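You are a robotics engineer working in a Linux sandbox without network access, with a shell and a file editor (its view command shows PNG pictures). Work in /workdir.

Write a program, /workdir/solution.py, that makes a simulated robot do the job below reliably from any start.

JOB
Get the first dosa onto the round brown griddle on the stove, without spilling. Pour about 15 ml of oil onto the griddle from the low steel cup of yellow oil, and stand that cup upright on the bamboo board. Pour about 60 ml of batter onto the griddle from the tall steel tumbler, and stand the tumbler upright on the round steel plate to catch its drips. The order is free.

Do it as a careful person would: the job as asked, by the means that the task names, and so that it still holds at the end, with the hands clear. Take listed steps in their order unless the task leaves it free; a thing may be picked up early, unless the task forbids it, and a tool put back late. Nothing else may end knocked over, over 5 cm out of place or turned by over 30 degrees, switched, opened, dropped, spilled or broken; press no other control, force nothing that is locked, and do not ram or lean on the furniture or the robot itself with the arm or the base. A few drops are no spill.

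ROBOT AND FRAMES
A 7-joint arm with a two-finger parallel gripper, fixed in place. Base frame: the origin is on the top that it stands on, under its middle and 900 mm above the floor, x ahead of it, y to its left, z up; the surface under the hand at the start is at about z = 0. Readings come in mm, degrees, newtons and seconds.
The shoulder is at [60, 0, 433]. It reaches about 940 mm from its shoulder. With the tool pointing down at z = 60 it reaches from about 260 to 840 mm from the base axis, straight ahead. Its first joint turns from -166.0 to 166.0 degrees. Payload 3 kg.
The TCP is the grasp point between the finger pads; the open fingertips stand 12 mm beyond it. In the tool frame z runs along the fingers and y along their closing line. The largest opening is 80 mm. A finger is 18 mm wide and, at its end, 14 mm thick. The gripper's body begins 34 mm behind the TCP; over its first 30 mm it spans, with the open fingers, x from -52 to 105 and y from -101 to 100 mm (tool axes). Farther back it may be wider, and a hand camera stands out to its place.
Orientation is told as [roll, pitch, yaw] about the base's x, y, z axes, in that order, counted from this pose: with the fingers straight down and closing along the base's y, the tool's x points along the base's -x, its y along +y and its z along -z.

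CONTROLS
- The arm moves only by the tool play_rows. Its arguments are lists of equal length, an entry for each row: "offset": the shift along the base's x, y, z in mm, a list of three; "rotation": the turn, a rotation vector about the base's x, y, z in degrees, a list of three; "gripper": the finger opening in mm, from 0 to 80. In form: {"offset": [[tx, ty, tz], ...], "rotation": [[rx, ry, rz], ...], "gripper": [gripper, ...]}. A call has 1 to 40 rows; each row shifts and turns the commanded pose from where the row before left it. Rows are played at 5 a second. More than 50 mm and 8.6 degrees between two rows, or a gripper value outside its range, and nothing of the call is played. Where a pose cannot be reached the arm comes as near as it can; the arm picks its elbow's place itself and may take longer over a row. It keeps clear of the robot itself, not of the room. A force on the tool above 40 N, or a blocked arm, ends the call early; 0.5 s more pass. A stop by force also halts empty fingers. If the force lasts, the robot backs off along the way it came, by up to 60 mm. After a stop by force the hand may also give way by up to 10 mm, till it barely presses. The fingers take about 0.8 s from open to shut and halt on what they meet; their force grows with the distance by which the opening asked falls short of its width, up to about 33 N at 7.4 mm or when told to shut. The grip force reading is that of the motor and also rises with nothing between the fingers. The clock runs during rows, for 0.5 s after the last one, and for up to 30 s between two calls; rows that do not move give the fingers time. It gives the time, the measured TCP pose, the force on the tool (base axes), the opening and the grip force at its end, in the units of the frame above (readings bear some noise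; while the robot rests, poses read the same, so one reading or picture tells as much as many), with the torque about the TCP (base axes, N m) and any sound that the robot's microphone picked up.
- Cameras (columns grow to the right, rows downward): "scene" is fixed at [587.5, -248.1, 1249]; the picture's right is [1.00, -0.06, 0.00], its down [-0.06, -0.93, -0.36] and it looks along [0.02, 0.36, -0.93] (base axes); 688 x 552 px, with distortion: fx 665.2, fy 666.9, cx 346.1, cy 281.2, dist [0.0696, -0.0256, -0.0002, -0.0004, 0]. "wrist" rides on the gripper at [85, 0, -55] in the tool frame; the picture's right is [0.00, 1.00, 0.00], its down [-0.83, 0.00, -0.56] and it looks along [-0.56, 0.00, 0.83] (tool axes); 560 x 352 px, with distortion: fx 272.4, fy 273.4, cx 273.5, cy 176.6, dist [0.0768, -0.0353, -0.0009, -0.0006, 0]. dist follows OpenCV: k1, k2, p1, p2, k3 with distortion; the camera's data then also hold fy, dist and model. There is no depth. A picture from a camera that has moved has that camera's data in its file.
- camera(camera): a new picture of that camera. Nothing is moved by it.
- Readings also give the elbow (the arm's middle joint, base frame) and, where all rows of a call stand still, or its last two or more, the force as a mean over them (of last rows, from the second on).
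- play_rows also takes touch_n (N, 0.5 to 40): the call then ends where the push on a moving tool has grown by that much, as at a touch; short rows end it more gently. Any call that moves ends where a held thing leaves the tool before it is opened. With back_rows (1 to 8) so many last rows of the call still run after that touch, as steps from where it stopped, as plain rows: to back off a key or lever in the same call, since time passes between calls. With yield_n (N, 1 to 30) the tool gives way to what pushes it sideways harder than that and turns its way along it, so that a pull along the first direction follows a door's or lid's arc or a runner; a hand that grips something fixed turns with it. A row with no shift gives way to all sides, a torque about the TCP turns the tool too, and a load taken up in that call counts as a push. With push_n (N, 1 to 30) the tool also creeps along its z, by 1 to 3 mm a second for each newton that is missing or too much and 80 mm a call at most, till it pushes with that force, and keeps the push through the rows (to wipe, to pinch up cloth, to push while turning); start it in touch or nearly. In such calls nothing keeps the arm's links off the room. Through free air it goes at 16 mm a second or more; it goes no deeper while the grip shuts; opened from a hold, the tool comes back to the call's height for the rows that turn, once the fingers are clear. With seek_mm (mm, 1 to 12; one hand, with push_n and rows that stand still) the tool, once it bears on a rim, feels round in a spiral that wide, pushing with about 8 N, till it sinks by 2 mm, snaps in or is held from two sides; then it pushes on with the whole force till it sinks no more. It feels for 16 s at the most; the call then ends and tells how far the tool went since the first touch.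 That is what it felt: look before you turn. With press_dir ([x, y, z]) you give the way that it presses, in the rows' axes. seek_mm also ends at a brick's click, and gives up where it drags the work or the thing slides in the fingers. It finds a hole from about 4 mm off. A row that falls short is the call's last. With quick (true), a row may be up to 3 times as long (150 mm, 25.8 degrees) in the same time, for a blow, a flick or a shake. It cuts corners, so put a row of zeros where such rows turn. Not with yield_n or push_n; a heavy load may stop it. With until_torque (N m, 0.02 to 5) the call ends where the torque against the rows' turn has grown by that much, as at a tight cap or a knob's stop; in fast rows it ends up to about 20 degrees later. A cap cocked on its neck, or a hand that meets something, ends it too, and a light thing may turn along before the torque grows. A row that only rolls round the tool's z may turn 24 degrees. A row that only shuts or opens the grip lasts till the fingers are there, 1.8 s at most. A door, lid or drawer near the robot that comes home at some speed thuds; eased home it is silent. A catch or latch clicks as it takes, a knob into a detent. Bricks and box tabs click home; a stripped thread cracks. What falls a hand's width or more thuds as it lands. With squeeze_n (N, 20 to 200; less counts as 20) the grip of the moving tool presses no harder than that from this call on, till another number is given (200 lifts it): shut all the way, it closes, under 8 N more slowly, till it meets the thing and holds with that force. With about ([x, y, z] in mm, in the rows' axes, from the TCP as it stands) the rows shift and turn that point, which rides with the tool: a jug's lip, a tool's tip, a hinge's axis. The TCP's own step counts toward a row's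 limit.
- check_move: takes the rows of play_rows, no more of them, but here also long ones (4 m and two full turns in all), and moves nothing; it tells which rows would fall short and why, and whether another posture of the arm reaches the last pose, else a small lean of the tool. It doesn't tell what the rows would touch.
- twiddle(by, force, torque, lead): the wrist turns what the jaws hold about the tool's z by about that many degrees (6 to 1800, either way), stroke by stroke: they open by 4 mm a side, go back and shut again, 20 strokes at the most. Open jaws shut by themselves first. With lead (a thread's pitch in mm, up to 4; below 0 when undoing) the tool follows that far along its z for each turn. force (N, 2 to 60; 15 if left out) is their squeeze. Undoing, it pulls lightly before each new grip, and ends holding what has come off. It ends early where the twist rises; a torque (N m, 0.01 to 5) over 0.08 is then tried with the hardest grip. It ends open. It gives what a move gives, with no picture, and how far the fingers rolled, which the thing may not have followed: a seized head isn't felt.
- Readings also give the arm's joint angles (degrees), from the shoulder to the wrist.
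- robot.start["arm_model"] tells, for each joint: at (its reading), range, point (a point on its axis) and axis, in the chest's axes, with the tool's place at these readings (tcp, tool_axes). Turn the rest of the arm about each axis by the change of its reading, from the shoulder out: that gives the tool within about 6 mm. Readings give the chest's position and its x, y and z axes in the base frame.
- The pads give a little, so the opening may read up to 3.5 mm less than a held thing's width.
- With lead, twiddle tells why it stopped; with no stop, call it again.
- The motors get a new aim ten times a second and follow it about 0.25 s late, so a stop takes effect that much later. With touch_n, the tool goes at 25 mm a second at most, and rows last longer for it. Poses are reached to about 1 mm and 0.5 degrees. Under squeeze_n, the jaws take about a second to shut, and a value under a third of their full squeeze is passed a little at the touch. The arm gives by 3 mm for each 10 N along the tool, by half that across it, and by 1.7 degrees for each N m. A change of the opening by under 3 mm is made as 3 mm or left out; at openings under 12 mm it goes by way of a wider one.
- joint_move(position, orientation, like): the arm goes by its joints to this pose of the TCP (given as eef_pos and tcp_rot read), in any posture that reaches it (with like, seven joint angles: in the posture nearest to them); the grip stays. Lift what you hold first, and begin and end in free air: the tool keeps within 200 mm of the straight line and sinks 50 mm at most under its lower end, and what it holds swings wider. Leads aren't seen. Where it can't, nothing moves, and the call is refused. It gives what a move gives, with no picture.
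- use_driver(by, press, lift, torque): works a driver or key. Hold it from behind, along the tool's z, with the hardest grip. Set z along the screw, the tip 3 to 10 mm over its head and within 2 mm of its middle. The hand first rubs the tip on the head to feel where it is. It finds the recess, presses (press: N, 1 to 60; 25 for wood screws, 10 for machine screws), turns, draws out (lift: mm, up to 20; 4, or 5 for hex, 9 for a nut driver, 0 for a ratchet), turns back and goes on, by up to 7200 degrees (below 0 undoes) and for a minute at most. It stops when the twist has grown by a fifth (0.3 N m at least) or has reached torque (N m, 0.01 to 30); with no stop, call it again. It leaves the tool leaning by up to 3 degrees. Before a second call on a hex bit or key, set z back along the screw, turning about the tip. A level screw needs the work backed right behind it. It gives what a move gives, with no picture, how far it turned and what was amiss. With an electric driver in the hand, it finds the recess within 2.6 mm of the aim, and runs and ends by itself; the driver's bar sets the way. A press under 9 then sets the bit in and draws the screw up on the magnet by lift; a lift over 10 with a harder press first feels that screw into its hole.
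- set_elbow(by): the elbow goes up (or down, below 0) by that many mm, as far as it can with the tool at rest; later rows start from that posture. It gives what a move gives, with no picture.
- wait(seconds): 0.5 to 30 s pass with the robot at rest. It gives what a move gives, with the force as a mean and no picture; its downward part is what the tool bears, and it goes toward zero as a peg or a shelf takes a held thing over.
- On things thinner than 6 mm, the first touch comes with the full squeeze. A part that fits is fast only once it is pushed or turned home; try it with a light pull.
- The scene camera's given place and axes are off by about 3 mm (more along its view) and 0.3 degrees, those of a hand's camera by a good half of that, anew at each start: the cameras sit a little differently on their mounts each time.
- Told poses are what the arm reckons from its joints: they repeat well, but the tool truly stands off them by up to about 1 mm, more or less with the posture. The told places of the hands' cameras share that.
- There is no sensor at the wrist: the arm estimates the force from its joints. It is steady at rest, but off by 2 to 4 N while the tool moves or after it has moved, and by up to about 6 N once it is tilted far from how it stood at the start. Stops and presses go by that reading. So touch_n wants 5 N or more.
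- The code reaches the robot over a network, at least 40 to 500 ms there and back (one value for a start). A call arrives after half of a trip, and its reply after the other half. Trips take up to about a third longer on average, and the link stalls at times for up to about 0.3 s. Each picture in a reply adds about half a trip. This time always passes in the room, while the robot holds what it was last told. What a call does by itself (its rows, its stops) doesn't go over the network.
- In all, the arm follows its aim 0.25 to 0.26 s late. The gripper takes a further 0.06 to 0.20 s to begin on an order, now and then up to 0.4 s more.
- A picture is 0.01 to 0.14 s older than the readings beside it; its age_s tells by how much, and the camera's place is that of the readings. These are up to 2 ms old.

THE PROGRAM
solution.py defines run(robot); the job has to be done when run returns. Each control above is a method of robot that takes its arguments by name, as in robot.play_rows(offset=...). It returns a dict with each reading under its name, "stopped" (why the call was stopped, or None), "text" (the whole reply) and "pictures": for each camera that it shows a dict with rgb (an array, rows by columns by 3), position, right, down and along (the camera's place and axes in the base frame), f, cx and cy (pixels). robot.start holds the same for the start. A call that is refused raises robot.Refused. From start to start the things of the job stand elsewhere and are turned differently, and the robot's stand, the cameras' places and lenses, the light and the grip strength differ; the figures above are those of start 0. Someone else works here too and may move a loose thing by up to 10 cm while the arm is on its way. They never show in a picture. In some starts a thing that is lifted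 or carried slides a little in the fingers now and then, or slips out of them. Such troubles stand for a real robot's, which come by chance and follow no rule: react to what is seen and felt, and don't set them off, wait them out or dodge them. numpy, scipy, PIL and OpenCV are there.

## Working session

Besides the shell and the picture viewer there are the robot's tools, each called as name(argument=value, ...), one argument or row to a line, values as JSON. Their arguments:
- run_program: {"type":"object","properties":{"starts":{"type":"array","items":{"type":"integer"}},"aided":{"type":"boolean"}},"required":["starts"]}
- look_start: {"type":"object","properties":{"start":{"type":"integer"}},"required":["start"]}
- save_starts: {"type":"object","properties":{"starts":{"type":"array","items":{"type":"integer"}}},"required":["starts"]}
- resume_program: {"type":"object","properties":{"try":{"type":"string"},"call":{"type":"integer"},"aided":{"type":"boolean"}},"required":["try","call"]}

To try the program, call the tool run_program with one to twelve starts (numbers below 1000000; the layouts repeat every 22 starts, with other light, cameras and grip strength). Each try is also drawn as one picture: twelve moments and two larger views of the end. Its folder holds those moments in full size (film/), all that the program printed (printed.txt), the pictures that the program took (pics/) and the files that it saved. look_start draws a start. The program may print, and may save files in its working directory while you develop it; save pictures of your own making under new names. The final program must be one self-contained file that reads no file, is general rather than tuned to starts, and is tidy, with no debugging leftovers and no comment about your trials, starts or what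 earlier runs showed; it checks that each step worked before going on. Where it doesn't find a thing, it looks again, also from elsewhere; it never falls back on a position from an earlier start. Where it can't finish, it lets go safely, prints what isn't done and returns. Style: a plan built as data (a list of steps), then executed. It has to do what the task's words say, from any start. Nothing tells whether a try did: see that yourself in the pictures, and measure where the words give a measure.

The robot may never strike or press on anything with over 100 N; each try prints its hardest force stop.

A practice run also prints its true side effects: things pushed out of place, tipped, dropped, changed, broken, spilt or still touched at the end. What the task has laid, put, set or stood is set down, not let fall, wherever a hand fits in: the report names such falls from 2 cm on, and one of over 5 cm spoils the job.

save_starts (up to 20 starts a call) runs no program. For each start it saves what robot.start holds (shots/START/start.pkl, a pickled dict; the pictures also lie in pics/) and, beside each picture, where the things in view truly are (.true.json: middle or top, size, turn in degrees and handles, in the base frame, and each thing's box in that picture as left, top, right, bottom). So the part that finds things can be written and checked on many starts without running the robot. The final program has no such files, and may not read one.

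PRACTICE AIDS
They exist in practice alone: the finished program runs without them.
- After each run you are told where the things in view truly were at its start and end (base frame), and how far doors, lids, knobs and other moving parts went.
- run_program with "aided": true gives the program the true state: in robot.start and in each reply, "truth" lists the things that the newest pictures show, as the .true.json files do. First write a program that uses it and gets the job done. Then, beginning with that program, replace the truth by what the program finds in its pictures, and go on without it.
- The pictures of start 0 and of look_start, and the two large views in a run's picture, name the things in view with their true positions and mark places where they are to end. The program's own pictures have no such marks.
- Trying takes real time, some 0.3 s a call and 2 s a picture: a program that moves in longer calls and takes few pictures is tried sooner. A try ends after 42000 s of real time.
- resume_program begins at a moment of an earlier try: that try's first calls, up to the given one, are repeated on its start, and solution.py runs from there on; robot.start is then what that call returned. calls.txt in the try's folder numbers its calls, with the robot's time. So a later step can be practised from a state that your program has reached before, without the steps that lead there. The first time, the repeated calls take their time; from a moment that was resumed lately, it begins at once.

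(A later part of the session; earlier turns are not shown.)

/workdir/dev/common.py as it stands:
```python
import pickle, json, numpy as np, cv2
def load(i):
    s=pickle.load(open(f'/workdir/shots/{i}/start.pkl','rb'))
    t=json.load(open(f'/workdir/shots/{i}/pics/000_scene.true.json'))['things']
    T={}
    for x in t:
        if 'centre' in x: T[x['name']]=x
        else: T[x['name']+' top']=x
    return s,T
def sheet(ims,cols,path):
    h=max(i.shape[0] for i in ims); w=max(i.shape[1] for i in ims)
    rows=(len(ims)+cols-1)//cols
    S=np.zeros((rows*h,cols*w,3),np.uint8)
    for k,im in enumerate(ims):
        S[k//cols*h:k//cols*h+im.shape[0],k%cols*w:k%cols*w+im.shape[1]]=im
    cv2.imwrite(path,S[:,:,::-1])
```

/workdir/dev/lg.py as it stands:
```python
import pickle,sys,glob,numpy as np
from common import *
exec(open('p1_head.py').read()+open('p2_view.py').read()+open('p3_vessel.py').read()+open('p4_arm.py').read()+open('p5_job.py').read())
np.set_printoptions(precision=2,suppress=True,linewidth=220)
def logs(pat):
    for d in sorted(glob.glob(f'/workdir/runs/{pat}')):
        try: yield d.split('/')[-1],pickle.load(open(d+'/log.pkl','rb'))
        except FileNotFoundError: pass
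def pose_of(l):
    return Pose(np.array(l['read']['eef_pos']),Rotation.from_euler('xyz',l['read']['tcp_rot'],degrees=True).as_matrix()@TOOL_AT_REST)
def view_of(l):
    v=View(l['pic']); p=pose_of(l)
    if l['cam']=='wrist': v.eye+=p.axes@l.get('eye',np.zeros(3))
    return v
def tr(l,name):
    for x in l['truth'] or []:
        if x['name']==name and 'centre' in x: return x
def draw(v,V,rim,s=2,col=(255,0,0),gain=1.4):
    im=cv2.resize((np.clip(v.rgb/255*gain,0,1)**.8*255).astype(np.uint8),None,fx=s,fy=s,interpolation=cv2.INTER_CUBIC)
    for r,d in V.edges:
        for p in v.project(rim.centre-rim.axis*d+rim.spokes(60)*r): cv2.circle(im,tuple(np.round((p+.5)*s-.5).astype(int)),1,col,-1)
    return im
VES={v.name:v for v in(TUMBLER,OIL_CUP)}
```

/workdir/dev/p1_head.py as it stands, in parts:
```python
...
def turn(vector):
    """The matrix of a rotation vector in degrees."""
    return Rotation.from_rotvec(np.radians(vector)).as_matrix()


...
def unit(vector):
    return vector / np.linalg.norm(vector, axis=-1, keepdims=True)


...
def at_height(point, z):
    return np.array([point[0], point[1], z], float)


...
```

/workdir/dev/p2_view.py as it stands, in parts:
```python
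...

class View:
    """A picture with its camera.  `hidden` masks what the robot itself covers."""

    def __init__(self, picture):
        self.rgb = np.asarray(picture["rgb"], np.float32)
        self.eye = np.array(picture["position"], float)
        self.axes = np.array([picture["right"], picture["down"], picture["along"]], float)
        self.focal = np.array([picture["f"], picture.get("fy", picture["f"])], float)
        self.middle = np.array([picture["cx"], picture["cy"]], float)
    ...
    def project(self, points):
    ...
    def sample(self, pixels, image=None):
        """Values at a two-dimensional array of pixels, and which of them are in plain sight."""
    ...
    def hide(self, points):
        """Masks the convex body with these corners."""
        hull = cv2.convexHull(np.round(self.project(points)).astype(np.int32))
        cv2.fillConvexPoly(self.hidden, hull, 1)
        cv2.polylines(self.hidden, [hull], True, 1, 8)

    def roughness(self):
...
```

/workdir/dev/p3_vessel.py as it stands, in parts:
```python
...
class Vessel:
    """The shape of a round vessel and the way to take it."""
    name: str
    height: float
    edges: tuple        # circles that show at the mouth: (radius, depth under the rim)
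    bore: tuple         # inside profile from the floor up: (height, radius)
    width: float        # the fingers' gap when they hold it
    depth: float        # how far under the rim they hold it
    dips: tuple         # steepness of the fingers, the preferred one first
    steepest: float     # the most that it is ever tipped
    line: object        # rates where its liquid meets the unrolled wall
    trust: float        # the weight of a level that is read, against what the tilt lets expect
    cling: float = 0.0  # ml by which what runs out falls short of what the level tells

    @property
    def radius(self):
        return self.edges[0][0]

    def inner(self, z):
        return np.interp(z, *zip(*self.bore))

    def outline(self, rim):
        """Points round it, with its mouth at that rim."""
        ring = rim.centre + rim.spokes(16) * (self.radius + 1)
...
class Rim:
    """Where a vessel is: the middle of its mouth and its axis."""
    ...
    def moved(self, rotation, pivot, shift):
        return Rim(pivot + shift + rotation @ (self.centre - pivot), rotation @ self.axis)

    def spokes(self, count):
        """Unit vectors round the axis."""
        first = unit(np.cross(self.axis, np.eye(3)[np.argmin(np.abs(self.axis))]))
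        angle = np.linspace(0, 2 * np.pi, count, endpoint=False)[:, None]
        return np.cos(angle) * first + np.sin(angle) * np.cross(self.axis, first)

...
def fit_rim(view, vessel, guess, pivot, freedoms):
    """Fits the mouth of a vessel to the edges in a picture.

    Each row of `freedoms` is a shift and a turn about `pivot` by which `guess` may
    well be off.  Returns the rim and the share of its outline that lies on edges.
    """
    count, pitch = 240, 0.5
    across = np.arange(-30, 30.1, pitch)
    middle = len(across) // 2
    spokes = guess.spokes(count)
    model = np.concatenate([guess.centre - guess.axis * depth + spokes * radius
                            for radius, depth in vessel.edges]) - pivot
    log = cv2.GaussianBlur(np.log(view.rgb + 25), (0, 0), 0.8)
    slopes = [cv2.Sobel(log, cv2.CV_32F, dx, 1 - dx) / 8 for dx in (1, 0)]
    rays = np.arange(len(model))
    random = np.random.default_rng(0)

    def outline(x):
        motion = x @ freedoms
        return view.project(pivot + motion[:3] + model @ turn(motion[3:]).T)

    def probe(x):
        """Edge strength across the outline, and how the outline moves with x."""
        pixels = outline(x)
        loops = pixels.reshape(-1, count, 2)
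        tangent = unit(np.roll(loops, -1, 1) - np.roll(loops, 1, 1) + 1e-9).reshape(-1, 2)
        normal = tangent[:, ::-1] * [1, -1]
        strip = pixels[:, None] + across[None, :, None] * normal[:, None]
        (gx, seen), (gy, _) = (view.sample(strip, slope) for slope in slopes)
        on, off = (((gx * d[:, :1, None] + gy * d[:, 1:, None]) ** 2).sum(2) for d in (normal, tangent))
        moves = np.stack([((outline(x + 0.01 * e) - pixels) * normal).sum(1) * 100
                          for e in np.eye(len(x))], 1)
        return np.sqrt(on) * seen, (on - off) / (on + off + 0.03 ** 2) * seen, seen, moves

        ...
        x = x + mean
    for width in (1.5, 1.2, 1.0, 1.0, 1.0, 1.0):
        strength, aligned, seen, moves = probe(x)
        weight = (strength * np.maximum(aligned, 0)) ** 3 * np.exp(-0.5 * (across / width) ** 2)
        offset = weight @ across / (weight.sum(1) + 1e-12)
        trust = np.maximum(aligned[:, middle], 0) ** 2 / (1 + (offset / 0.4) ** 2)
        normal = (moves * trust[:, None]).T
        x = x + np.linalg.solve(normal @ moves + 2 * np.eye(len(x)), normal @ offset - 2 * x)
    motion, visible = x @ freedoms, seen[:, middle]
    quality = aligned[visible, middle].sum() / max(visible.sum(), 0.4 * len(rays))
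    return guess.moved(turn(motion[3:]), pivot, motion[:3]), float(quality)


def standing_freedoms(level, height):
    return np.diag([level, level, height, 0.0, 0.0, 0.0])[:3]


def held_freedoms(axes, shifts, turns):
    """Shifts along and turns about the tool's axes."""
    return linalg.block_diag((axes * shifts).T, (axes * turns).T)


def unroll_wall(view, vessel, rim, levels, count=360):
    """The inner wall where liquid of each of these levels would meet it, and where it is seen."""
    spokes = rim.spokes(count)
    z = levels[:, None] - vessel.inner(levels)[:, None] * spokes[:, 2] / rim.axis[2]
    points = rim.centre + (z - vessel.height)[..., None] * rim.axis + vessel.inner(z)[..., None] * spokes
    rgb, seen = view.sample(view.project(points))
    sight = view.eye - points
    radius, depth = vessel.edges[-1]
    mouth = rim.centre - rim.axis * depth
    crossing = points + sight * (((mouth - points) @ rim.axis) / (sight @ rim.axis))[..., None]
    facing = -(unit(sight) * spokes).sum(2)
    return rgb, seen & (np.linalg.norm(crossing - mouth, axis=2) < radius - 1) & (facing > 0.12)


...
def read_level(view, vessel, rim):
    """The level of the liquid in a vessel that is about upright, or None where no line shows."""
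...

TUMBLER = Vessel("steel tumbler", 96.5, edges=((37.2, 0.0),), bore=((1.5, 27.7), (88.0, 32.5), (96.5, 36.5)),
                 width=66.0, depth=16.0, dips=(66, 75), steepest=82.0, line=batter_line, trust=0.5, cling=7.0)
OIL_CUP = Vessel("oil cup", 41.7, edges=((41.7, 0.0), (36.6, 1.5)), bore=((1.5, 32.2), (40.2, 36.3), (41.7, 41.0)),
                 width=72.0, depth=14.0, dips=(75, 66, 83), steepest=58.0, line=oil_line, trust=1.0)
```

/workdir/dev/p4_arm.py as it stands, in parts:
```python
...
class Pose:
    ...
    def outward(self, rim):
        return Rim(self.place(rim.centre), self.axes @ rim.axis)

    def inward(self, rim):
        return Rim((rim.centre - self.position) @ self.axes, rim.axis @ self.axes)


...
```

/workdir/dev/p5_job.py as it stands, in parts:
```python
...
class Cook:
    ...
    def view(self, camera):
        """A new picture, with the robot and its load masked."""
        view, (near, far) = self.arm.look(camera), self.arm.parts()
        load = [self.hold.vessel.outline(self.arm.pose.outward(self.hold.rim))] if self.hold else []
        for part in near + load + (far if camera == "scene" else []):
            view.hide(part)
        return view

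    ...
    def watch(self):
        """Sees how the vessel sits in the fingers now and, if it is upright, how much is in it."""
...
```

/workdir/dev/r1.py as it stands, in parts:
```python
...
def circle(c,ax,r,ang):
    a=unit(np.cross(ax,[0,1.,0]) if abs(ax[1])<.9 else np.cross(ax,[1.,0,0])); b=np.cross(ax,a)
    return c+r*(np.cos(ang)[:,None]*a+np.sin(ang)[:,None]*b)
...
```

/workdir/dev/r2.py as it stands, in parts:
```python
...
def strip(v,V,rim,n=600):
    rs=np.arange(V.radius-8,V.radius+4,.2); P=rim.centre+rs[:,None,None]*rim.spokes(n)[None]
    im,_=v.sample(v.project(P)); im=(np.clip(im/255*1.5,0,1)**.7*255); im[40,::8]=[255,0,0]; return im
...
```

```bash
cd /workdir/dev; grep held ../runs/022_start20/notes.txt | cut -c1-150; grep held ../runs/022_start0/notes.txt | cut -c1-150; python - <<'E'
from lg import *
ims=[]
for run,idx in (('022_start20',(7,10)),('022_start0',(5,10))):
    L=dict(logs(run))[run]
    for i in idx:
        l=L[i]; v=view_of(l); p=pose_of(l); rim=p.outward(Rim(*L[i+1]['hold'][1:]))
        ims.append(draw(v,TUMBLER,rim,2)[200:704,200:920].copy())
sheet(ims,2,'/workdir/viz/w1.png')
E
```

```text
[10 p4 t17] held 66.0 [  7.99  -0.   -13.96] [23.29  0.  ] q 0.89 tilt 0.2 level 45.6 ml 116.0 TRUE 0 [-13.  -0.  29.]
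[12 p5 t19] held 66.0 [  8.05   0.11 -13.75] [23.42  0.04] q 0.90 tilt 0.2 level 45.6 ml 116.0 TRUE 0 [-13.  -0.  29.]
[14 p6 t23] held 66.0 [  8.17   0.29 -14.04] [23.28 -0.05] q 0.93 tilt 0.2 level 46.0 ml 117.2 TRUE 0 [-13.  -0.  29.]
[18 p7 t29] held 66.0 [  8.32  -0.06 -13.87] [23.25 -0.36] q 0.90 tilt 0.3 level 45.6 ml 116.0 TRUE 1 [-14.  -1.  28.]
[20 p8 t35] held 66.0 [  8.31  -0.15 -13.47] [22.94  0.01] q 0.96 tilt 51.2 None TRUE 51 [-14.  -0.  29.]
[23 p9 t44] held 66.0 [  8.55  -0.04 -13.84] [21.56  0.12] q 0.80 tilt 64.9 None TRUE 67 [-13.   0.  29.]
[27 p10 t53] held 66.0 [  8.25   0.13 -13.75] [21.82 -0.07] q 0.83 tilt 0.5 level 29.7 ml 72.0 TRUE 2 [-14.  -0.  29.]
[30 p11 t57] held 66.0 [  8.42   0.45 -13.77] [21.64  0.03] q 0.87 tilt 6.2 level 29.9 ml 72.5 TRUE 8 [-13.   0.  28.]
[33 p12 t64] held 66.0 [  8.11   0.07 -13.7 ] [21.58  0.29] q 0.90 tilt 56.3 None TRUE 58 [-14.  -0.  29.]
[36 p13 t73] held 66.0 [  8.71   0.42 -13.93] [20.61  0.49] q 0.89 tilt 70.4 None TRUE 73 [-13.   0.  28.]
[40 p14 t83] held 66.0 [  8.61   0.43 -13.71] [20.83  0.19] q 0.86 tilt 0.6 level 20.7 ml 48.1 TRUE 2 [-13.   0.  29.]
[43 p15 t87] held 66.0 [  8.52   0.39 -13.83] [20.93  0.23] q 0.88 tilt 5.8 level 20.5 ml 47.6 TRUE 8 [-13.  -1.  29.]
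[10 p4 t16] held 66.1 [  7.99  -0.02 -13.94] [23.31  0.18] q 0.86 tilt 0.5 level 43.1 ml 109.1 TRUE 1 [-12.  -1.  29.]
[12 p5 t19] held 66.1 [  7.67  -0.35 -13.99] [23.02  0.14] q 0.91 tilt 0.7 level 43.7 ml 110.9 TRUE 1 [-12.  -2.  29.]
[14 p6 t24] held 66.1 [  6.53  -1.02 -12.78] [14.45  0.1 ] q 0.87 tilt 9.4 level 44.7 ml 113.6 TRUE 8 [-7. -0. 32.]
[18 p7 t34] held 66.1 [  6.75  -1.03 -13.16] [15.69 -0.01] q 0.85 tilt 1.6 level 43.2 ml 109.2 TRUE 2 [-6. -1. 32.]
[20 p8 t40] held 66.1 [  6.49  -1.11 -12.36] [13.65  0.02] q 0.87 tilt 50.6 None TRUE 53 [-7. -1. 32.]
[24 p9 t51] held 66.1 [  7.52  -0.79 -13.04] [13.21 -0.56] q 0.75 tilt 67.4 None TRUE 70 [-6. -1. 32.]
[27 p10 t60] held 66.1 [  7.23  -0.79 -13.33] [13.68 -0.46] q 0.86 tilt 0.4 level 26.1 ml 62.3 TRUE 3 [-6. -0. 32.]
[30 p11 t64] held 66.1 [  7.06  -1.02 -13.04] [13.93 -0.56] q 0.85 tilt 6.4 level 25.7 ml 61.3 TRUE 8 [-7. -1. 33.]
[33 p12 t72] held 66.1 [  6.79  -0.84 -11.98] [13.51 -0.24] q 0.86 tilt 57.2 None TRUE 59 [-7. -0. 32.]
[36 p13 t82] held 66.1 [  6.98  -0.87 -12.29] [12.82 -0.21] q 0.75 tilt 71.4 None TRUE 74 [-6. -0. 32.]
[39 p14 t91] held 66.1 [  7.11  -1.13 -13.09] [13.52 -0.14] q 0.83 tilt 1.2 level 19.6 ml 45.4 TRUE 3 [-7. -1. 32.]
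[42 p15 t96] held 66.1 [  7.35  -0.82 -13.28] [12.84 -0.1 ] q 0.79 tilt 5.0 level 21.1 ml 49.1 TRUE 8 [-6. -0. 32.]
```

View /workdir/viz/w1.png

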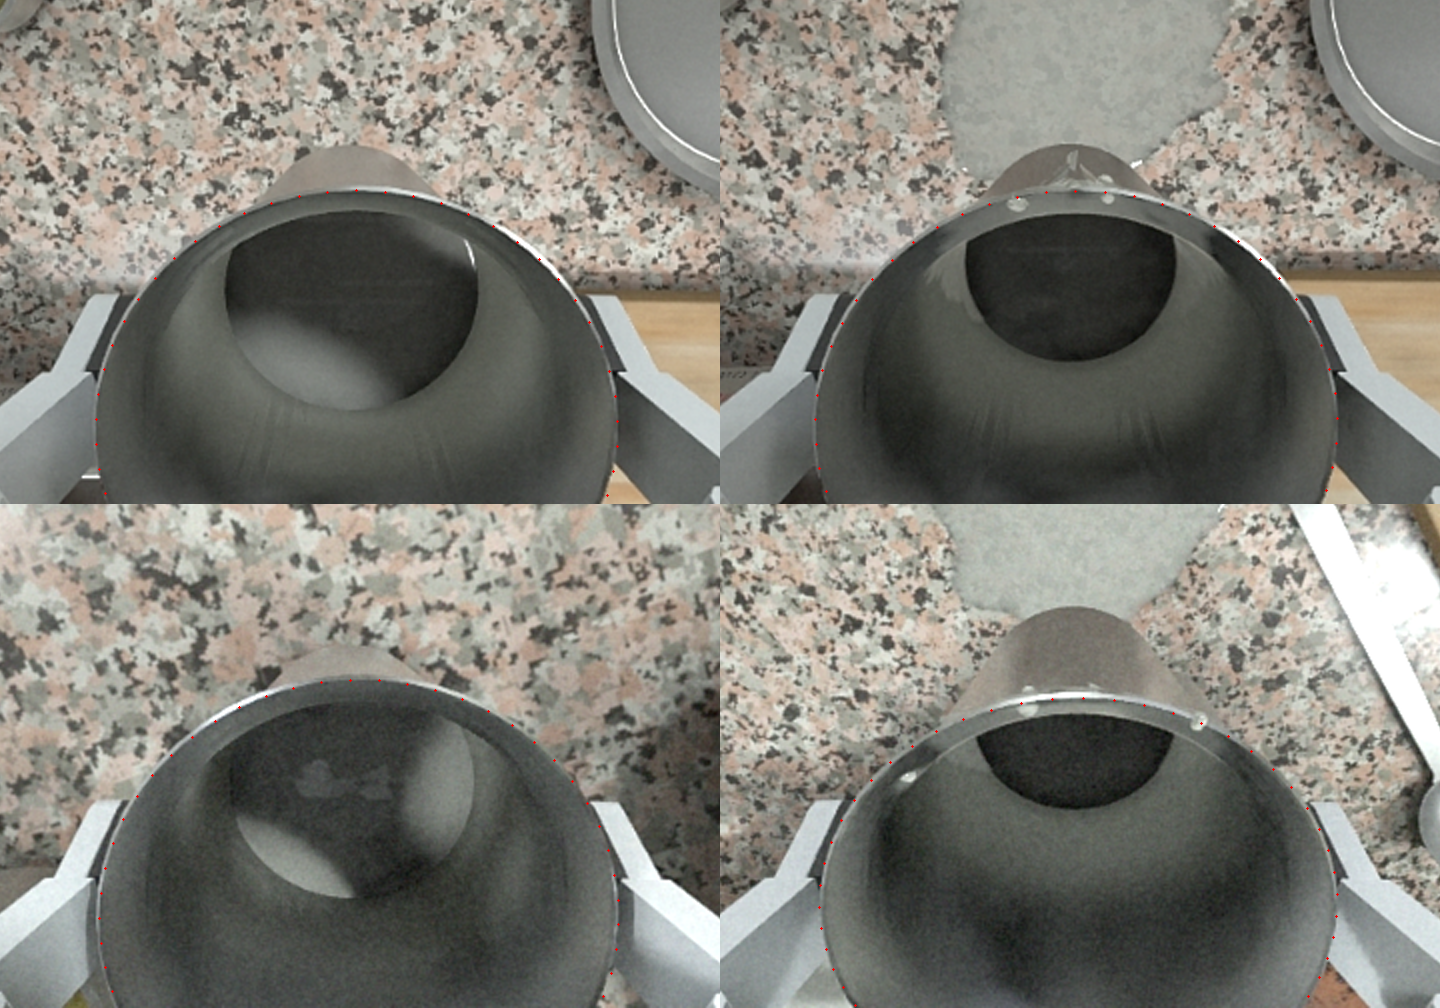

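```bash
cd /workdir/dev; cp p3_vessel.py old/p3_nofoot.py; python - <<'E'
def sub(path,old,new):
    s=open(path).read(); assert old in s,(path,old); open(path,'w').write(s.replace(old,new,1))
p='p3_vessel.py'
sub(p,'''    bore: tuple ''','''    foot: float         # radius at the bottom
    bore: tuple ''')
sub(p,'''    """Fits the mouth of a vessel to the edges in a picture.
''','''    """Fits the mouth of a vessel, and its foot where that shows, to the edges in a picture.
''')
sub(p,'''    model = np.concatenate([guess.centre - guess.axis * depth + spokes * radius
                            for radius, depth in vessel.edges]) - pivot
''','''    circles = [guess.centre - guess.axis * depth + spokes * radius
               for radius, depth in (*vessel.edges, (vessel.foot, vessel.height))]
    shows = np.ones((len(circles) * count, 1), bool)
    shows[-count:, 0] = guess.passing(circles[-1], view.eye) > vessel.radius + 1
    model = np.concatenate(circles) - pivot
''')
sub(p,'''        on, off = (''','''        seen = seen & shows
        on, off = (''')
sub(p,'max(visible.sum(), 0.4 * len(rays))','max(visible.sum(), 0.4 * count * len(vessel.edges))')
sub(p,'''    @property
    def tilt(self):''','''    def passing(self, points, eye, depth=0.0):
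        """How far from the axis the sight of each point passes, that deep under the rim."""
        middle, sight = self.centre - self.axis * depth, eye - points
        crossing = points + sight * (((middle - points) @ self.axis) / (sight @ self.axis))[..., None]
        return np.linalg.norm(crossing - middle, axis=-1)

    @property
    def tilt(self):''')
sub(p,'''    sight = view.eye - points
    radius, depth = vessel.edges[-1]
    mouth = rim.centre - rim.axis * depth
    crossing = points + sight * (((mouth - points) @ rim.axis) / (sight @ rim.axis))[..., None]
    facing = -(unit(sight) * spokes).sum(2)
    return rgb, seen & (np.linalg.norm(crossing - mouth, axis=2) < radius - 1) & (facing > 0.12)
''','''    radius, depth = vessel.edges[-1]
    facing = (unit(points - view.eye) * spokes).sum(2)
    return rgb, seen & (rim.passing(points, view.eye, depth) < radius - 1) & (facing > 0.12)
''')
sub(p,'''TUMBLER = Vessel("steel tumbler", 96.5, edges=((37.2, 0.0),), bore=((1.5, 27.7), (88.0, 32.5), (96.5, 36.5)),
                 width=66.0, depth=16.0, dips=(66, 75), steepest=82.0, line=batter_line, trust=0.5, cling=7.0)
OIL_CUP = Vessel("oil cup", 41.7, edges=((41.7, 0.0), (36.6, 1.5)), bore=((1.5, 32.2), (40.2, 36.3), (41.7, 41.0)),
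''','''TUMBLER = Vessel("steel tumbler", 96.5, edges=((37.2, 0.0),), foot=28.5,
                 bore=((1.5, 27.7), (88.0, 32.5), (96.5, 36.5)),
                 width=66.0, depth=16.0, dips=(66, 75), steepest=82.0, line=batter_line, trust=0.5, cling=6.0)
OIL_CUP = Vessel("oil cup", 41.7, edges=((41.7, 0.0), (36.6, 1.5)), foot=33.0,
                 bore=((1.5, 32.2), (40.2, 36.3), (41.7, 41.0)),
''')
E
cat > f1.py <<'E'
from lg import *
ims=[]
for run,name,by in (('022_start20','tumb','take'),('022_start3','tumb','take'),('021_start2','oil','take'),('022_start3','tumb','approach')):
    L=dict(logs(run))[run]
    for i,l in enumerate(L):
        if l['cam']=='wrist' and by in l['by'] and (l['hold'] if by=='take' else 'hover' not in l['by']):
            V=TUMBLER if name=='tumb' else OIL_CUP
            v=view_of(l); p=pose_of(l)
            if by=='take': rim=Rim(p.outward(Rim(*l['hold'][1:])).centre)
            else:
                a=at_height(tr(l,V.name)['centre'],V.height); rim=fit_rim(v,V,Rim(a),a,standing_freedoms(5,5))[0]
            im=draw(v,V,rim,4); c=rim.centre-rim.axis*V.height+rim.spokes(90)*V.foot
            for q in v.project(c[rim.passing(c,v.eye)>V.radius+1]): cv2.circle(im,tuple(np.round((q+.5)*4-.5).astype(int)),1,(0,255,0),-1)
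            y=int(v.project(c)[:,1].min()*4)-60
            ims.append(im[y:y+400,750:1450].copy()); break
sheet(ims,2,'/workdir/viz/w1.png')
E
python f1.py
```

```text
(no output)
```

View /workdir/viz/w1.png

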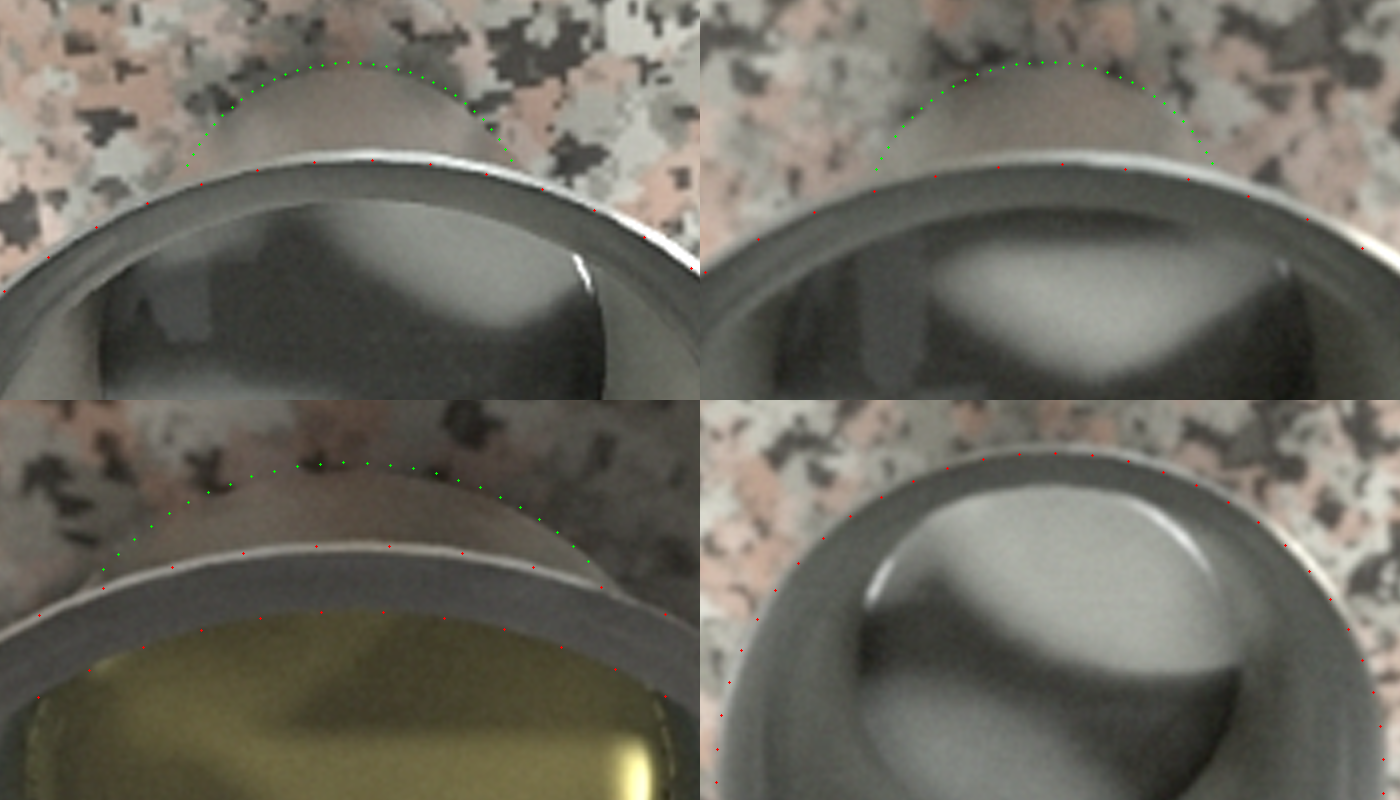

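```bash
cd /workdir/dev; cat > f2.py <<'E'
from lg import *
import types
old=dict(globals()); exec(open('old/p3_nofoot.py').read(),old)
def track(L,fit,ves):
    """replays watch(); gives rows of (index,true tilt,tilt,q,a,level)"""
    rows=[]; h=None; key=None
    for i,l in enumerate(L):
        if not l['hold']: h=None
        if l['cam']=='wrist' and l['hold'] and 'watch' in l['by']:
            V=ves[l['hold'][0]]; v=view_of(l); p=pose_of(l)
            if h is None: h=Rim(*l['hold'][1:])
            rim,q=fit(v,V,p.outward(h),p.position,held_freedoms(p.axes,(1.0,0.3,1.0),(0.5,2.0,0.5)))
            for slide in (0,-14,14,-28,28):
                if slide and q>0.68: break
                g=p.outward(h).moved(turn(slide*p.axes[:,1]),p.position,0)
                o,b=fit(v,V,g,p.position,held_freedoms(p.axes,(4.0,1.0,4.0),(1.5,6.0,1.5)))
                if b>q+0.1: rim,q=o,b
            h=p.inward(rim); t=tr(l,V.name)
            z=read_level(v,VES[V.name],Rim(rim.centre,rim.axis)) if rim.tilt<12 else None
            rows.append((i,t['tilt'] if t else np.nan,rim.tilt,q,np.degrees(h.axis[0]),z or np.nan,V.name[0]=='o'))
    return np.array(rows)
if __name__=='__main__':
  for run,L in logs(sys.argv[1]):
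    R=track(L,fit_rim,VES)
    for o in (0,1):
        r=R[R[:,6]==o]
        if len(r): print(run,'oil' if o else 'bat','qmin %.2f'%r[:,3].min(),'err',np.round((r[:,2]-r[:,1])[r[:,1]>4],1),'a',np.round(r[:,4],1),'L',np.round(r[:,5][r[:,2]<12],1),flush=True)
E
(python f2.py '022*' > /tmp/a.txt &  python f2.py '021*' > /tmp/b.txt; wait); cat /tmp/a.txt /tmp/b.txt | tr -s ' '
```

```text
022_start0 bat qmin 0.63 err [-3.8 14.5 18.2 16.8 17. 16.7 15.9] a [29.1 29.3 27.1 30.4 29.2 32.1 31.1 30.8 30.7 30.5 30.1 30.2] L [31.1 30.5 21.1]
022_start17 bat qmin 0.74 err [0.2 1.1 0.8 0.9 0.8 0.8] a [23.2 23.1 23.7 23.9 23.7 23.8 23.8 23.8 23.7 23.6 23.6 23.7] L [37.2 37.2 36.6 36.4 16.4 16.6 11.4 11. ]
022_start19 bat qmin 0.72 err [0.1 0.8 1. 0.3 0.5 1. ] a [23.9 23.7 23.8 23.8 23.7 23.7 23.6 23.6 23.6 23.6 23.4 23.5] L [46.6 47. 47.2 47. 30.2 30.2 21.2 20.8]
022_start2 bat qmin 0.69 err [0.5 1.4 1.3 0.6 1.1 0.6] a [24.1 23.6 23.8 24.5 23.7 23.8 23.7 23.7 23.6 23.4 23.5 23.4] L [35. 35.8 35.2 34. 14. 14.2 7.8 7.4]
022_start20 bat qmin 0.68 err [0.8 0.1 0.3 0.2 0.5 0.4] a [23.8 23.6 23.6 23.7 23.5 23.6 23.6 23.6 23.3 23.5 23.3 23.3] L [45. 45.2 45.6 45.2 27. 26.8 15.6 15.6]
022_start3 bat qmin 0.69 err [0.8 0.4 0.6 0.2 0.5] a [24.9 23.6 23.6 23.6 23.4 23.6 23.4 23.4 23.3 22.8 23.3 23.4] L [45.1 46.6 46.6 46.8 28.8 28.8 21.2 21. ]
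022_start32 bat qmin 0.71 err [0.4 0.8 0.2 0.9 0.5 0.5] a [23.9 23.7 23.9 23.8 23.7 23.8 23.7 23.8 23.7 23.5 23.5 23.5] L [43.4 43.4 43.4 43.4 24.4 24.8 17.6 17.6]
022_start34 bat qmin 0.68 err [ 0.9 0.6 1.6 1. 0.8 -0.5] a [23.7 23.7 23.8 23.8 23.7 23.8 23.7 24.5 23.6 23.6 23.5 22.8] L [38.2 38. 37.4 37.6 17.4 15.2 12.8 14.2]
022_start39 bat qmin 0.70 err [0.1 0.8 0.6 0.6 0.1 0.8] a [24.2 23.9 24. 24.1 23.8 23.9 23.9 24. 23.8 23.6 23.8 23.9] L [43.6 44. 43.8 43.6 26.4 26.2 20.2 20. ]
022_start7 bat qmin 0.68 err [0.3 0.8 0.2 0.2 0.9 0.5] a [24.3 24.1 23.9 25.4 23.9 24.1 24. 23.9 23.7 24. 23.8 24. ] L [36.8 37. 37. 34.8 15.4 15.6 9. 8.8]
021_start0 bat qmin 0.66 err [-6.1] a [24. 30.9 27. 30.4 31.9 31.4 31.9] L [42.2 26.7 17.3]
021_start1 bat qmin 0.69 err [ 0.9 0.4 1.3 -1.9 1.2 1.3] a [24.1 24. 24. 24. 23.8 23.8 23.9 23.9 21.5 23.7 23.7 23.7] L [40.8 41. 41. 41.2 25.4 25.4 17. 17.4]
021_start13 bat qmin 0.70 err [0.4 0.5 0.5 0.9 1. 0.8] a [24.1 23.7 23.7 23.8 23.7 23.8 23.7 23.8 23.6 23.7 23.6 23.6] L [39.6 40.2 40.4 40.2 24.6 24. 16. 16.4]
021_start17 oil qmin 0.75 err [] a [23.6 23.4 23.3] L [19.2 19.8 19. ]
021_start2 oil qmin 0.71 err [1.2 0.4 0.1 1. 0.7 0.5] a [15.7 15.7 15.8 15.9 15.8 15.5 15.6 15. 15.9 15.4 15.4 15. ] L [15.6 15.4 15.4 15.4 12.6 12.9 10.8 11.1]
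021_start21 oil qmin 0.79 err [ 0. -0.2 0.1 -0.5 -0.6 -0.8] a [23.2 23. 23.3 23.4 23.3 23.1 22.7 23. 22.9 22.9 22.7 22.9] L [15.2 15.2 15.1 15.1 12.4 12.4 10.8 10.8]
021_start3 oil qmin 0.72 err [0.7 0.9 0.5 0.8 0.3 0.8] a [15.5 15.3 15.5 15.4 15.7 15.4 15. 15.4 15.5 15.5 15. 15.4] L [15.2 15.2 15. 15. 12.4 12.2 10.4 10.2]
021_start39 oil qmin 0.81 err [] a [23.8 23.8 23.6] L [19.4 19.6 19.4]
021_start6 bat qmin 0.75 err [0.7 0.2 0.6 0.1 0.6 0.1] a [23.7 23.8 24.3 23.7 23.6 23.5 23.6 23.5 23.5 23.4 23.4 23.3] L [44. 43.8 42.8 43.8 29.2 29. 22.2 22.2]
021_start7 oil qmin 0.75 err [] a [15. 14.7 15.2] L [15. 15.4 14.8]
021_start8 oil qmin 0.75 err [] a [23.4 23.4 23.4] L [16.9 16.6 17.6]
021_start9 bat qmin 0.75 err [-0. 0.8 0.5 1. 1.1 0.6] a [23.7 23.6 23.6 23.6 23.4 23.4 23.4 23.4 23.3 23.4 23.2 23.3] L [45. 45.4 45.2 45.4 31.8 31.6 24. 23.8]
```

```bash
cd /workdir/dev; python - <<'E'
def sub(path,old,new):
    s=open(path).read(); assert old in s,(path,old); open(path,'w').write(s.replace(old,new,1))
p='p3_vessel.py'
sub(p,'''    shows = np.ones((len(circles) * count, 1), bool)
    shows[-count:, 0] = guess.passing(circles[-1], view.eye) > vessel.radius + 1
''','''    near_side = (spokes @ (view.eye - guess.centre) > vessel.foot / 2)[:, None]
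''')
sub(p,'''        seen = seen & shows
''','''        mouth = filled(np.zeros_like(view.hidden), loops[0])
        seen[-count:] &= near_side & (view.sample(strip[-count:], mouth)[0] == 0)
''')
sub(p,'''    def passing(self, points, eye, depth=0.0):
        """How far from the axis the sight of each point passes, that deep under the rim."""
        middle, sight = self.centre - self.axis * depth, eye - points
        crossing = points + sight * (((middle - points) @ self.axis) / (sight @ self.axis))[..., None]
        return np.linalg.norm(crossing - middle, axis=-1)

''','')
sub(p,'''    radius, depth = vessel.edges[-1]
    facing = (unit(points - view.eye) * spokes).sum(2)
    return rgb, seen & (rim.passing(points, view.eye, depth) < radius - 1) & (facing > 0.12)
''','''    sight = view.eye - points
    radius, depth = vessel.edges[-1]
    mouth = rim.centre - rim.axis * depth
    crossing = points + sight * (((mouth - points) @ rim.axis) / (sight @ rim.axis))[..., None]
    facing = -(unit(sight) * spokes).sum(2)
    return rgb, seen & (np.linalg.norm(crossing - mouth, axis=2) < radius - 1) & (facing > 0.12)
''')
p='p2_view.py'
sub(p,'''        hull = cv2.convexHull(np.round(self.project(points)).astype(np.int32))
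        cv2.fillConvexPoly(self.hidden, hull, 1)
        cv2.polylines(self.hidden, [hull], True, 1, 8)
''','''        filled(self.hidden, self.project(points))
''')
sub(p,'''class View:''','''def filled(mask, pixels):
    """The mask, with the hull of these pixels and a margin round it set."""
    hull = cv2.convexHull(np.round(pixels).astype(np.int32))
    return cv2.polylines(cv2.fillConvexPoly(mask, hull, 1), [hull], True, 1, 9)


class View:''')
E
(python f2.py '022*' > /tmp/a.txt &  python f2.py '021*' > /tmp/b.txt; wait); cat /tmp/a.txt /tmp/b.txt | tr -s ' '
```

```text
022_start0 bat qmin 0.69 err [ 2. 15.8 0.7 1. 1.3 1.2 0.5] a [30.9 30.8 32. 31.3 30.3 16.4 16.6 16.4 16.5 16.4 16.4 16.3] L [26.1 26.7 nan 21.2 21. 13.8 13.5]
022_start17 bat qmin 0.75 err [0.2 1.2 0.8 0.9 0.8 0.8] a [36.6 36.1 35.6 35.7 23.7 23.8 23.8 23.8 23.7 23.7 23.6 23.7] L [16.4 16.6 11.4 11. ]
022_start19 bat qmin 0.73 err [0.1 0.8 1. 0.3 0.5 1. ] a [23.9 23.7 23.8 23.8 23.7 23.7 23.6 23.6 23.6 23.6 23.4 23.5] L [46.6 47. 47.2 47. 30.2 30.2 21.2 20.8]
022_start2 bat qmin 0.71 err [0.6 1.4 1.3 0.6 1.1 0.6] a [34.7 33.6 33. 32.5 23.8 23.8 23.7 23.7 23.6 23.4 23.5 23.4] L [ nan nan 14. 14.2 7.8 7.4]
022_start20 bat qmin 0.69 err [0.8 0.1 0.3 0.2 0.5 0.4] a [23.8 23.6 23.6 23.7 23.5 23.6 23.6 23.6 23.3 23.5 23.3 23.3] L [45. 45.2 45.6 45.2 27. 26.8 15.6 15.6]
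022_start3 bat qmin 0.77 err [18.3 0.4 0.6 0.2 0.5] a [38.5 38.4 38.3 38.1 38. 23.6 23.4 23.4 23.3 22.8 23.3 23.4] L [28.8 28.8 21.4 21. ]
022_start32 bat qmin 0.72 err [0.4 0.8 0.2 0.9 0.5 0.5] a [23.9 23.7 23.9 23.8 23.7 23.8 23.7 23.8 23.7 23.5 23.5 23.5] L [43.4 43.4 43.4 43.4 24.4 24.8 17.6 17.6]
022_start34 bat qmin 0.68 err [ 0.9 0.6 7.1 1. 0.8 -0.5] a [23.7 23.7 23.8 23.8 23.7 23.8 23.7 29.4 23.6 23.6 23.5 22.8] L [38.2 38. 37.4 37.4 17.4 12.8 14.2]
022_start39 bat qmin 0.72 err [14.4 0.8 0.6 0.6 0.1 0.8] a [24.2 37.3 37. 36.5 35.9 24. 23.9 24. 23.8 23.6 23.8 23.9] L [43.6 26.4 26.2 20.2 20. ]
022_start7 bat qmin 0.69 err [0.2 0.8 0.2 0.2 0.9 0.5] a [24.3 24.1 23.9 24.1 23.8 24.1 24. 23.9 23.7 24. 23.8 24. ] L [36.8 37. 37.2 36.8 15.4 15.6 9. 8.8]
021_start0 bat qmin 0.66 err [2.4] a [34.6 33.9 34.2 33.8 33.2 32.5 32.3] L []
021_start1 bat qmin 0.76 err [ 0.9 0.4 1.3 -2.1 1.2 1.3] a [24.1 24. 24. 24. 23.8 23.8 23.9 23.9 21.4 23.8 23.7 23.7] L [40.8 41. 41. 41.2 25.4 25.4 17. 17.4]
021_start13 bat qmin 0.70 err [0.4 0.5 0.5 0.9 1. 0.8] a [23.8 23.8 23.7 23.8 23.7 23.8 23.7 23.8 23.6 23.7 23.6 23.6] L [40. 40.2 40.4 40.2 24.6 24. 16. 16.4]
021_start17 oil qmin 0.75 err [] a [23.6 23.4 23.3] L [19.2 19.8 19. ]
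021_start2 oil qmin 0.72 err [1.3 0.4 0.2 1.1 0.7 0.5] a [15.7 15.7 15.8 15.9 15.9 15.5 15.6 15. 15.9 15.4 15.4 15.1] L [15.6 15.4 15.4 15.2 12.6 12.9 10.8 11.1]
021_start21 oil qmin 0.79 err [ 0. -0.2 0.1 -0.5 -0.6 -0.8] a [23.2 23. 23.3 23.4 23.3 23.1 22.7 23. 22.9 22.9 22.7 22.9] L [15.2 15.2 15.1 15.1 12.4 12.4 10.8 10.8]
021_start3 oil qmin 0.73 err [0.7 0.9 0.5 0.8 0.3 0.8] a [15.5 15.3 15.5 15.4 15.7 15.4 15. 15.4 15.5 15.5 15. 15.5] L [15.2 15.2 15. 15. 12.2 12.2 10.4 10.2]
021_start39 oil qmin 0.81 err [] a [23.8 23.8 23.6] L [19.4 19.6 19.4]
021_start6 bat qmin 0.67 err [0.7 0.2 0.6 0.1 0.6 0.1] a [23.7 23.6 23.5 23.7 23.6 23.5 23.6 23.5 23.5 23.4 23.4 23.3] L [44. 44. 44.2 44. 29.2 29. 22.2 22.2]
021_start7 oil qmin 0.75 err [] a [15. 14.7 15.3] L [15. 15.4 14.8]
021_start8 oil qmin 0.75 err [] a [23.4 23.4 23.4] L [16.9 16.6 17.6]
021_start9 bat qmin 0.77 err [-0. 0.8 0.5 1. 1.1 0.6] a [23.7 23.6 23.6 23.6 23.4 23.4 23.4 23.4 23.3 23.4 23.2 23.3] L [45. 45.4 45.2 45.4 31.8 31.6 24. 23.8]
```

```bash
cd /workdir/dev; python - <<'E'
def sub(path,old,new):
    s=open(path).read(); assert old in s,(path,old); open(path,'w').write(s.replace(old,new,1))
p='p3_vessel.py'
sub(p,'''    motion, visible = x @ freedoms, seen[:, middle]
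    quality = aligned[visible, middle].sum() / max(visible.sum(), 0.4 * count * len(vessel.edges))
''','''    motion, visible = x @ freedoms, seen[:-count, middle]
    quality = aligned[:, middle].sum() / max(visible.sum(), 0.4 * len(visible))
''')
sub(p,'''Returns the rim and the share of its outline that lies on edges.''','''Returns the rim, and the length of outline that lies on edges over that of the mouth.''')
E
(python f2.py '022*' > /tmp/a.txt &  python f2.py '021*' > /tmp/b.txt; wait); cat /tmp/a.txt /tmp/b.txt | tr -s ' ' | grep bat
```

```text
022_start0 bat qmin 0.96 err [-0.8 0.6 0.7 1. 1.3 1.2 0.5] a [23.8 24. 16.6 16.7 16.6 16.4 16.6 16.4 16.5 16.4 16.4 16.3] L [42.6 42.6 42.6 42.4 21.2 21. 14. 13.5]
022_start17 bat qmin 0.99 err [0.2 1.2 0.8 0.9 0.8 0.8] a [22.1 21.5 23.7 23.9 23.7 23.8 23.8 23.8 23.7 23.7 23.6 23.7] L [38.5 39.1 36.6 36.4 16.4 16.6 11.4 11. ]
022_start19 bat qmin 1.17 err [0.1 0.8 1. 0.3 0.5 1. ] a [23.9 23.7 23.8 23.8 23.7 23.7 23.6 23.6 23.6 23.6 23.4 23.5] L [46.6 47. 47.2 47. 30.2 30.2 21.2 20.8]
022_start2 bat qmin 1.01 err [0.6 1.4 1.3 0.6 1.1 0.6] a [23.7 23.6 23.8 23.7 23.7 23.8 23.7 23.7 23.6 23.4 23.5 23.4] L [35.8 35.8 35.2 35.6 14. 14.2 7.8 7.4]
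022_start20 bat qmin 1.10 err [0.8 0.1 0.3 0.2 0.5 0.4] a [23.8 23.6 23.6 23.7 23.5 23.6 23.6 23.6 23.3 23.5 23.3 23.3] L [45. 45.2 45.6 45.2 27. 26.8 15.6 15.6]
022_start3 bat qmin 1.03 err [0.8 0.4 0.6 0.2 0.5] a [23.7 23.6 23.6 23.6 23.4 23.6 23.4 23.4 23.3 22.8 23.3 23.4] L [46.4 46.6 46.6 46.8 29. 28.8 21.4 21. ]
022_start32 bat qmin 1.17 err [0.4 0.8 0.2 0.9 0.5 0.5] a [23.9 23.7 23.9 23.8 23.7 23.8 23.7 23.8 23.7 23.5 23.5 23.5] L [43.4 43.4 43.4 43.4 24.4 24.8 17.6 17.6]
022_start34 bat qmin 1.08 err [ 0.9 0.6 -2.3 1. 0.8 -0.5] a [23.7 23.7 23.8 23.8 23.7 23.8 23.7 20.9 23.6 23.6 23.5 22.8] L [38.2 38. 37.4 37.4 17.4 23.1 12.8 14.2]
022_start39 bat qmin 1.08 err [0.1 0.8 0.6 0.6 0.1 0.8] a [24.2 24. 24. 24. 23.7 23.9 23.9 24. 23.8 23.6 23.8 23.9] L [43.6 44. 43.8 43.6 26.4 26.2 20.2 20. ]
022_start7 bat qmin 1.11 err [0.2 0.8 0.2 0.2 0.9 0.5] a [24.3 24.1 23.9 24.1 23.8 24.1 24. 23.9 23.7 24. 23.8 24. ] L [36.8 37. 37.2 36.8 15.4 15.6 9. 8.8]
021_start0 bat qmin 1.09 err [-0.5] a [23.9 24. 14.5 14.5 14.5 14.5 14.9] L [42.4 42.4 43.2 42.4 42.6 42.6 42.6]
021_start1 bat qmin 1.16 err [ 0.9 0.4 1.3 -2.1 1.2 1.3] a [24.1 24. 24. 24. 23.8 23.8 23.9 23.9 21.4 23.8 23.7 23.7] L [40.8 41. 41. 41.2 25.4 25.4 17. 17.4]
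021_start13 bat qmin 1.12 err [0.4 0.5 0.5 0.9 1. 0.8] a [23.8 23.8 23.7 23.8 23.7 23.8 23.7 23.8 23.6 23.7 23.6 23.6] L [40. 40.2 40.4 40.2 24.6 24. 16. 16.4]
021_start6 bat qmin 1.07 err [0.7 0.2 0.6 0.1 0.6 0.1] a [23.7 23.6 23.5 23.7 23.6 23.5 23.6 23.5 23.5 23.4 23.4 23.3] L [44. 44. 44.2 44. 29.2 29. 22.2 22.2]
021_start9 bat qmin 1.25 err [-0. 0.8 0.5 1. 1.1 0.6] a [23.7 23.6 23.6 23.6 23.4 23.4 23.4 23.4 23.3 23.4 23.2 23.3] L [45. 45.4 45.2 45.4 31.8 31.6 24. 23.8]
```

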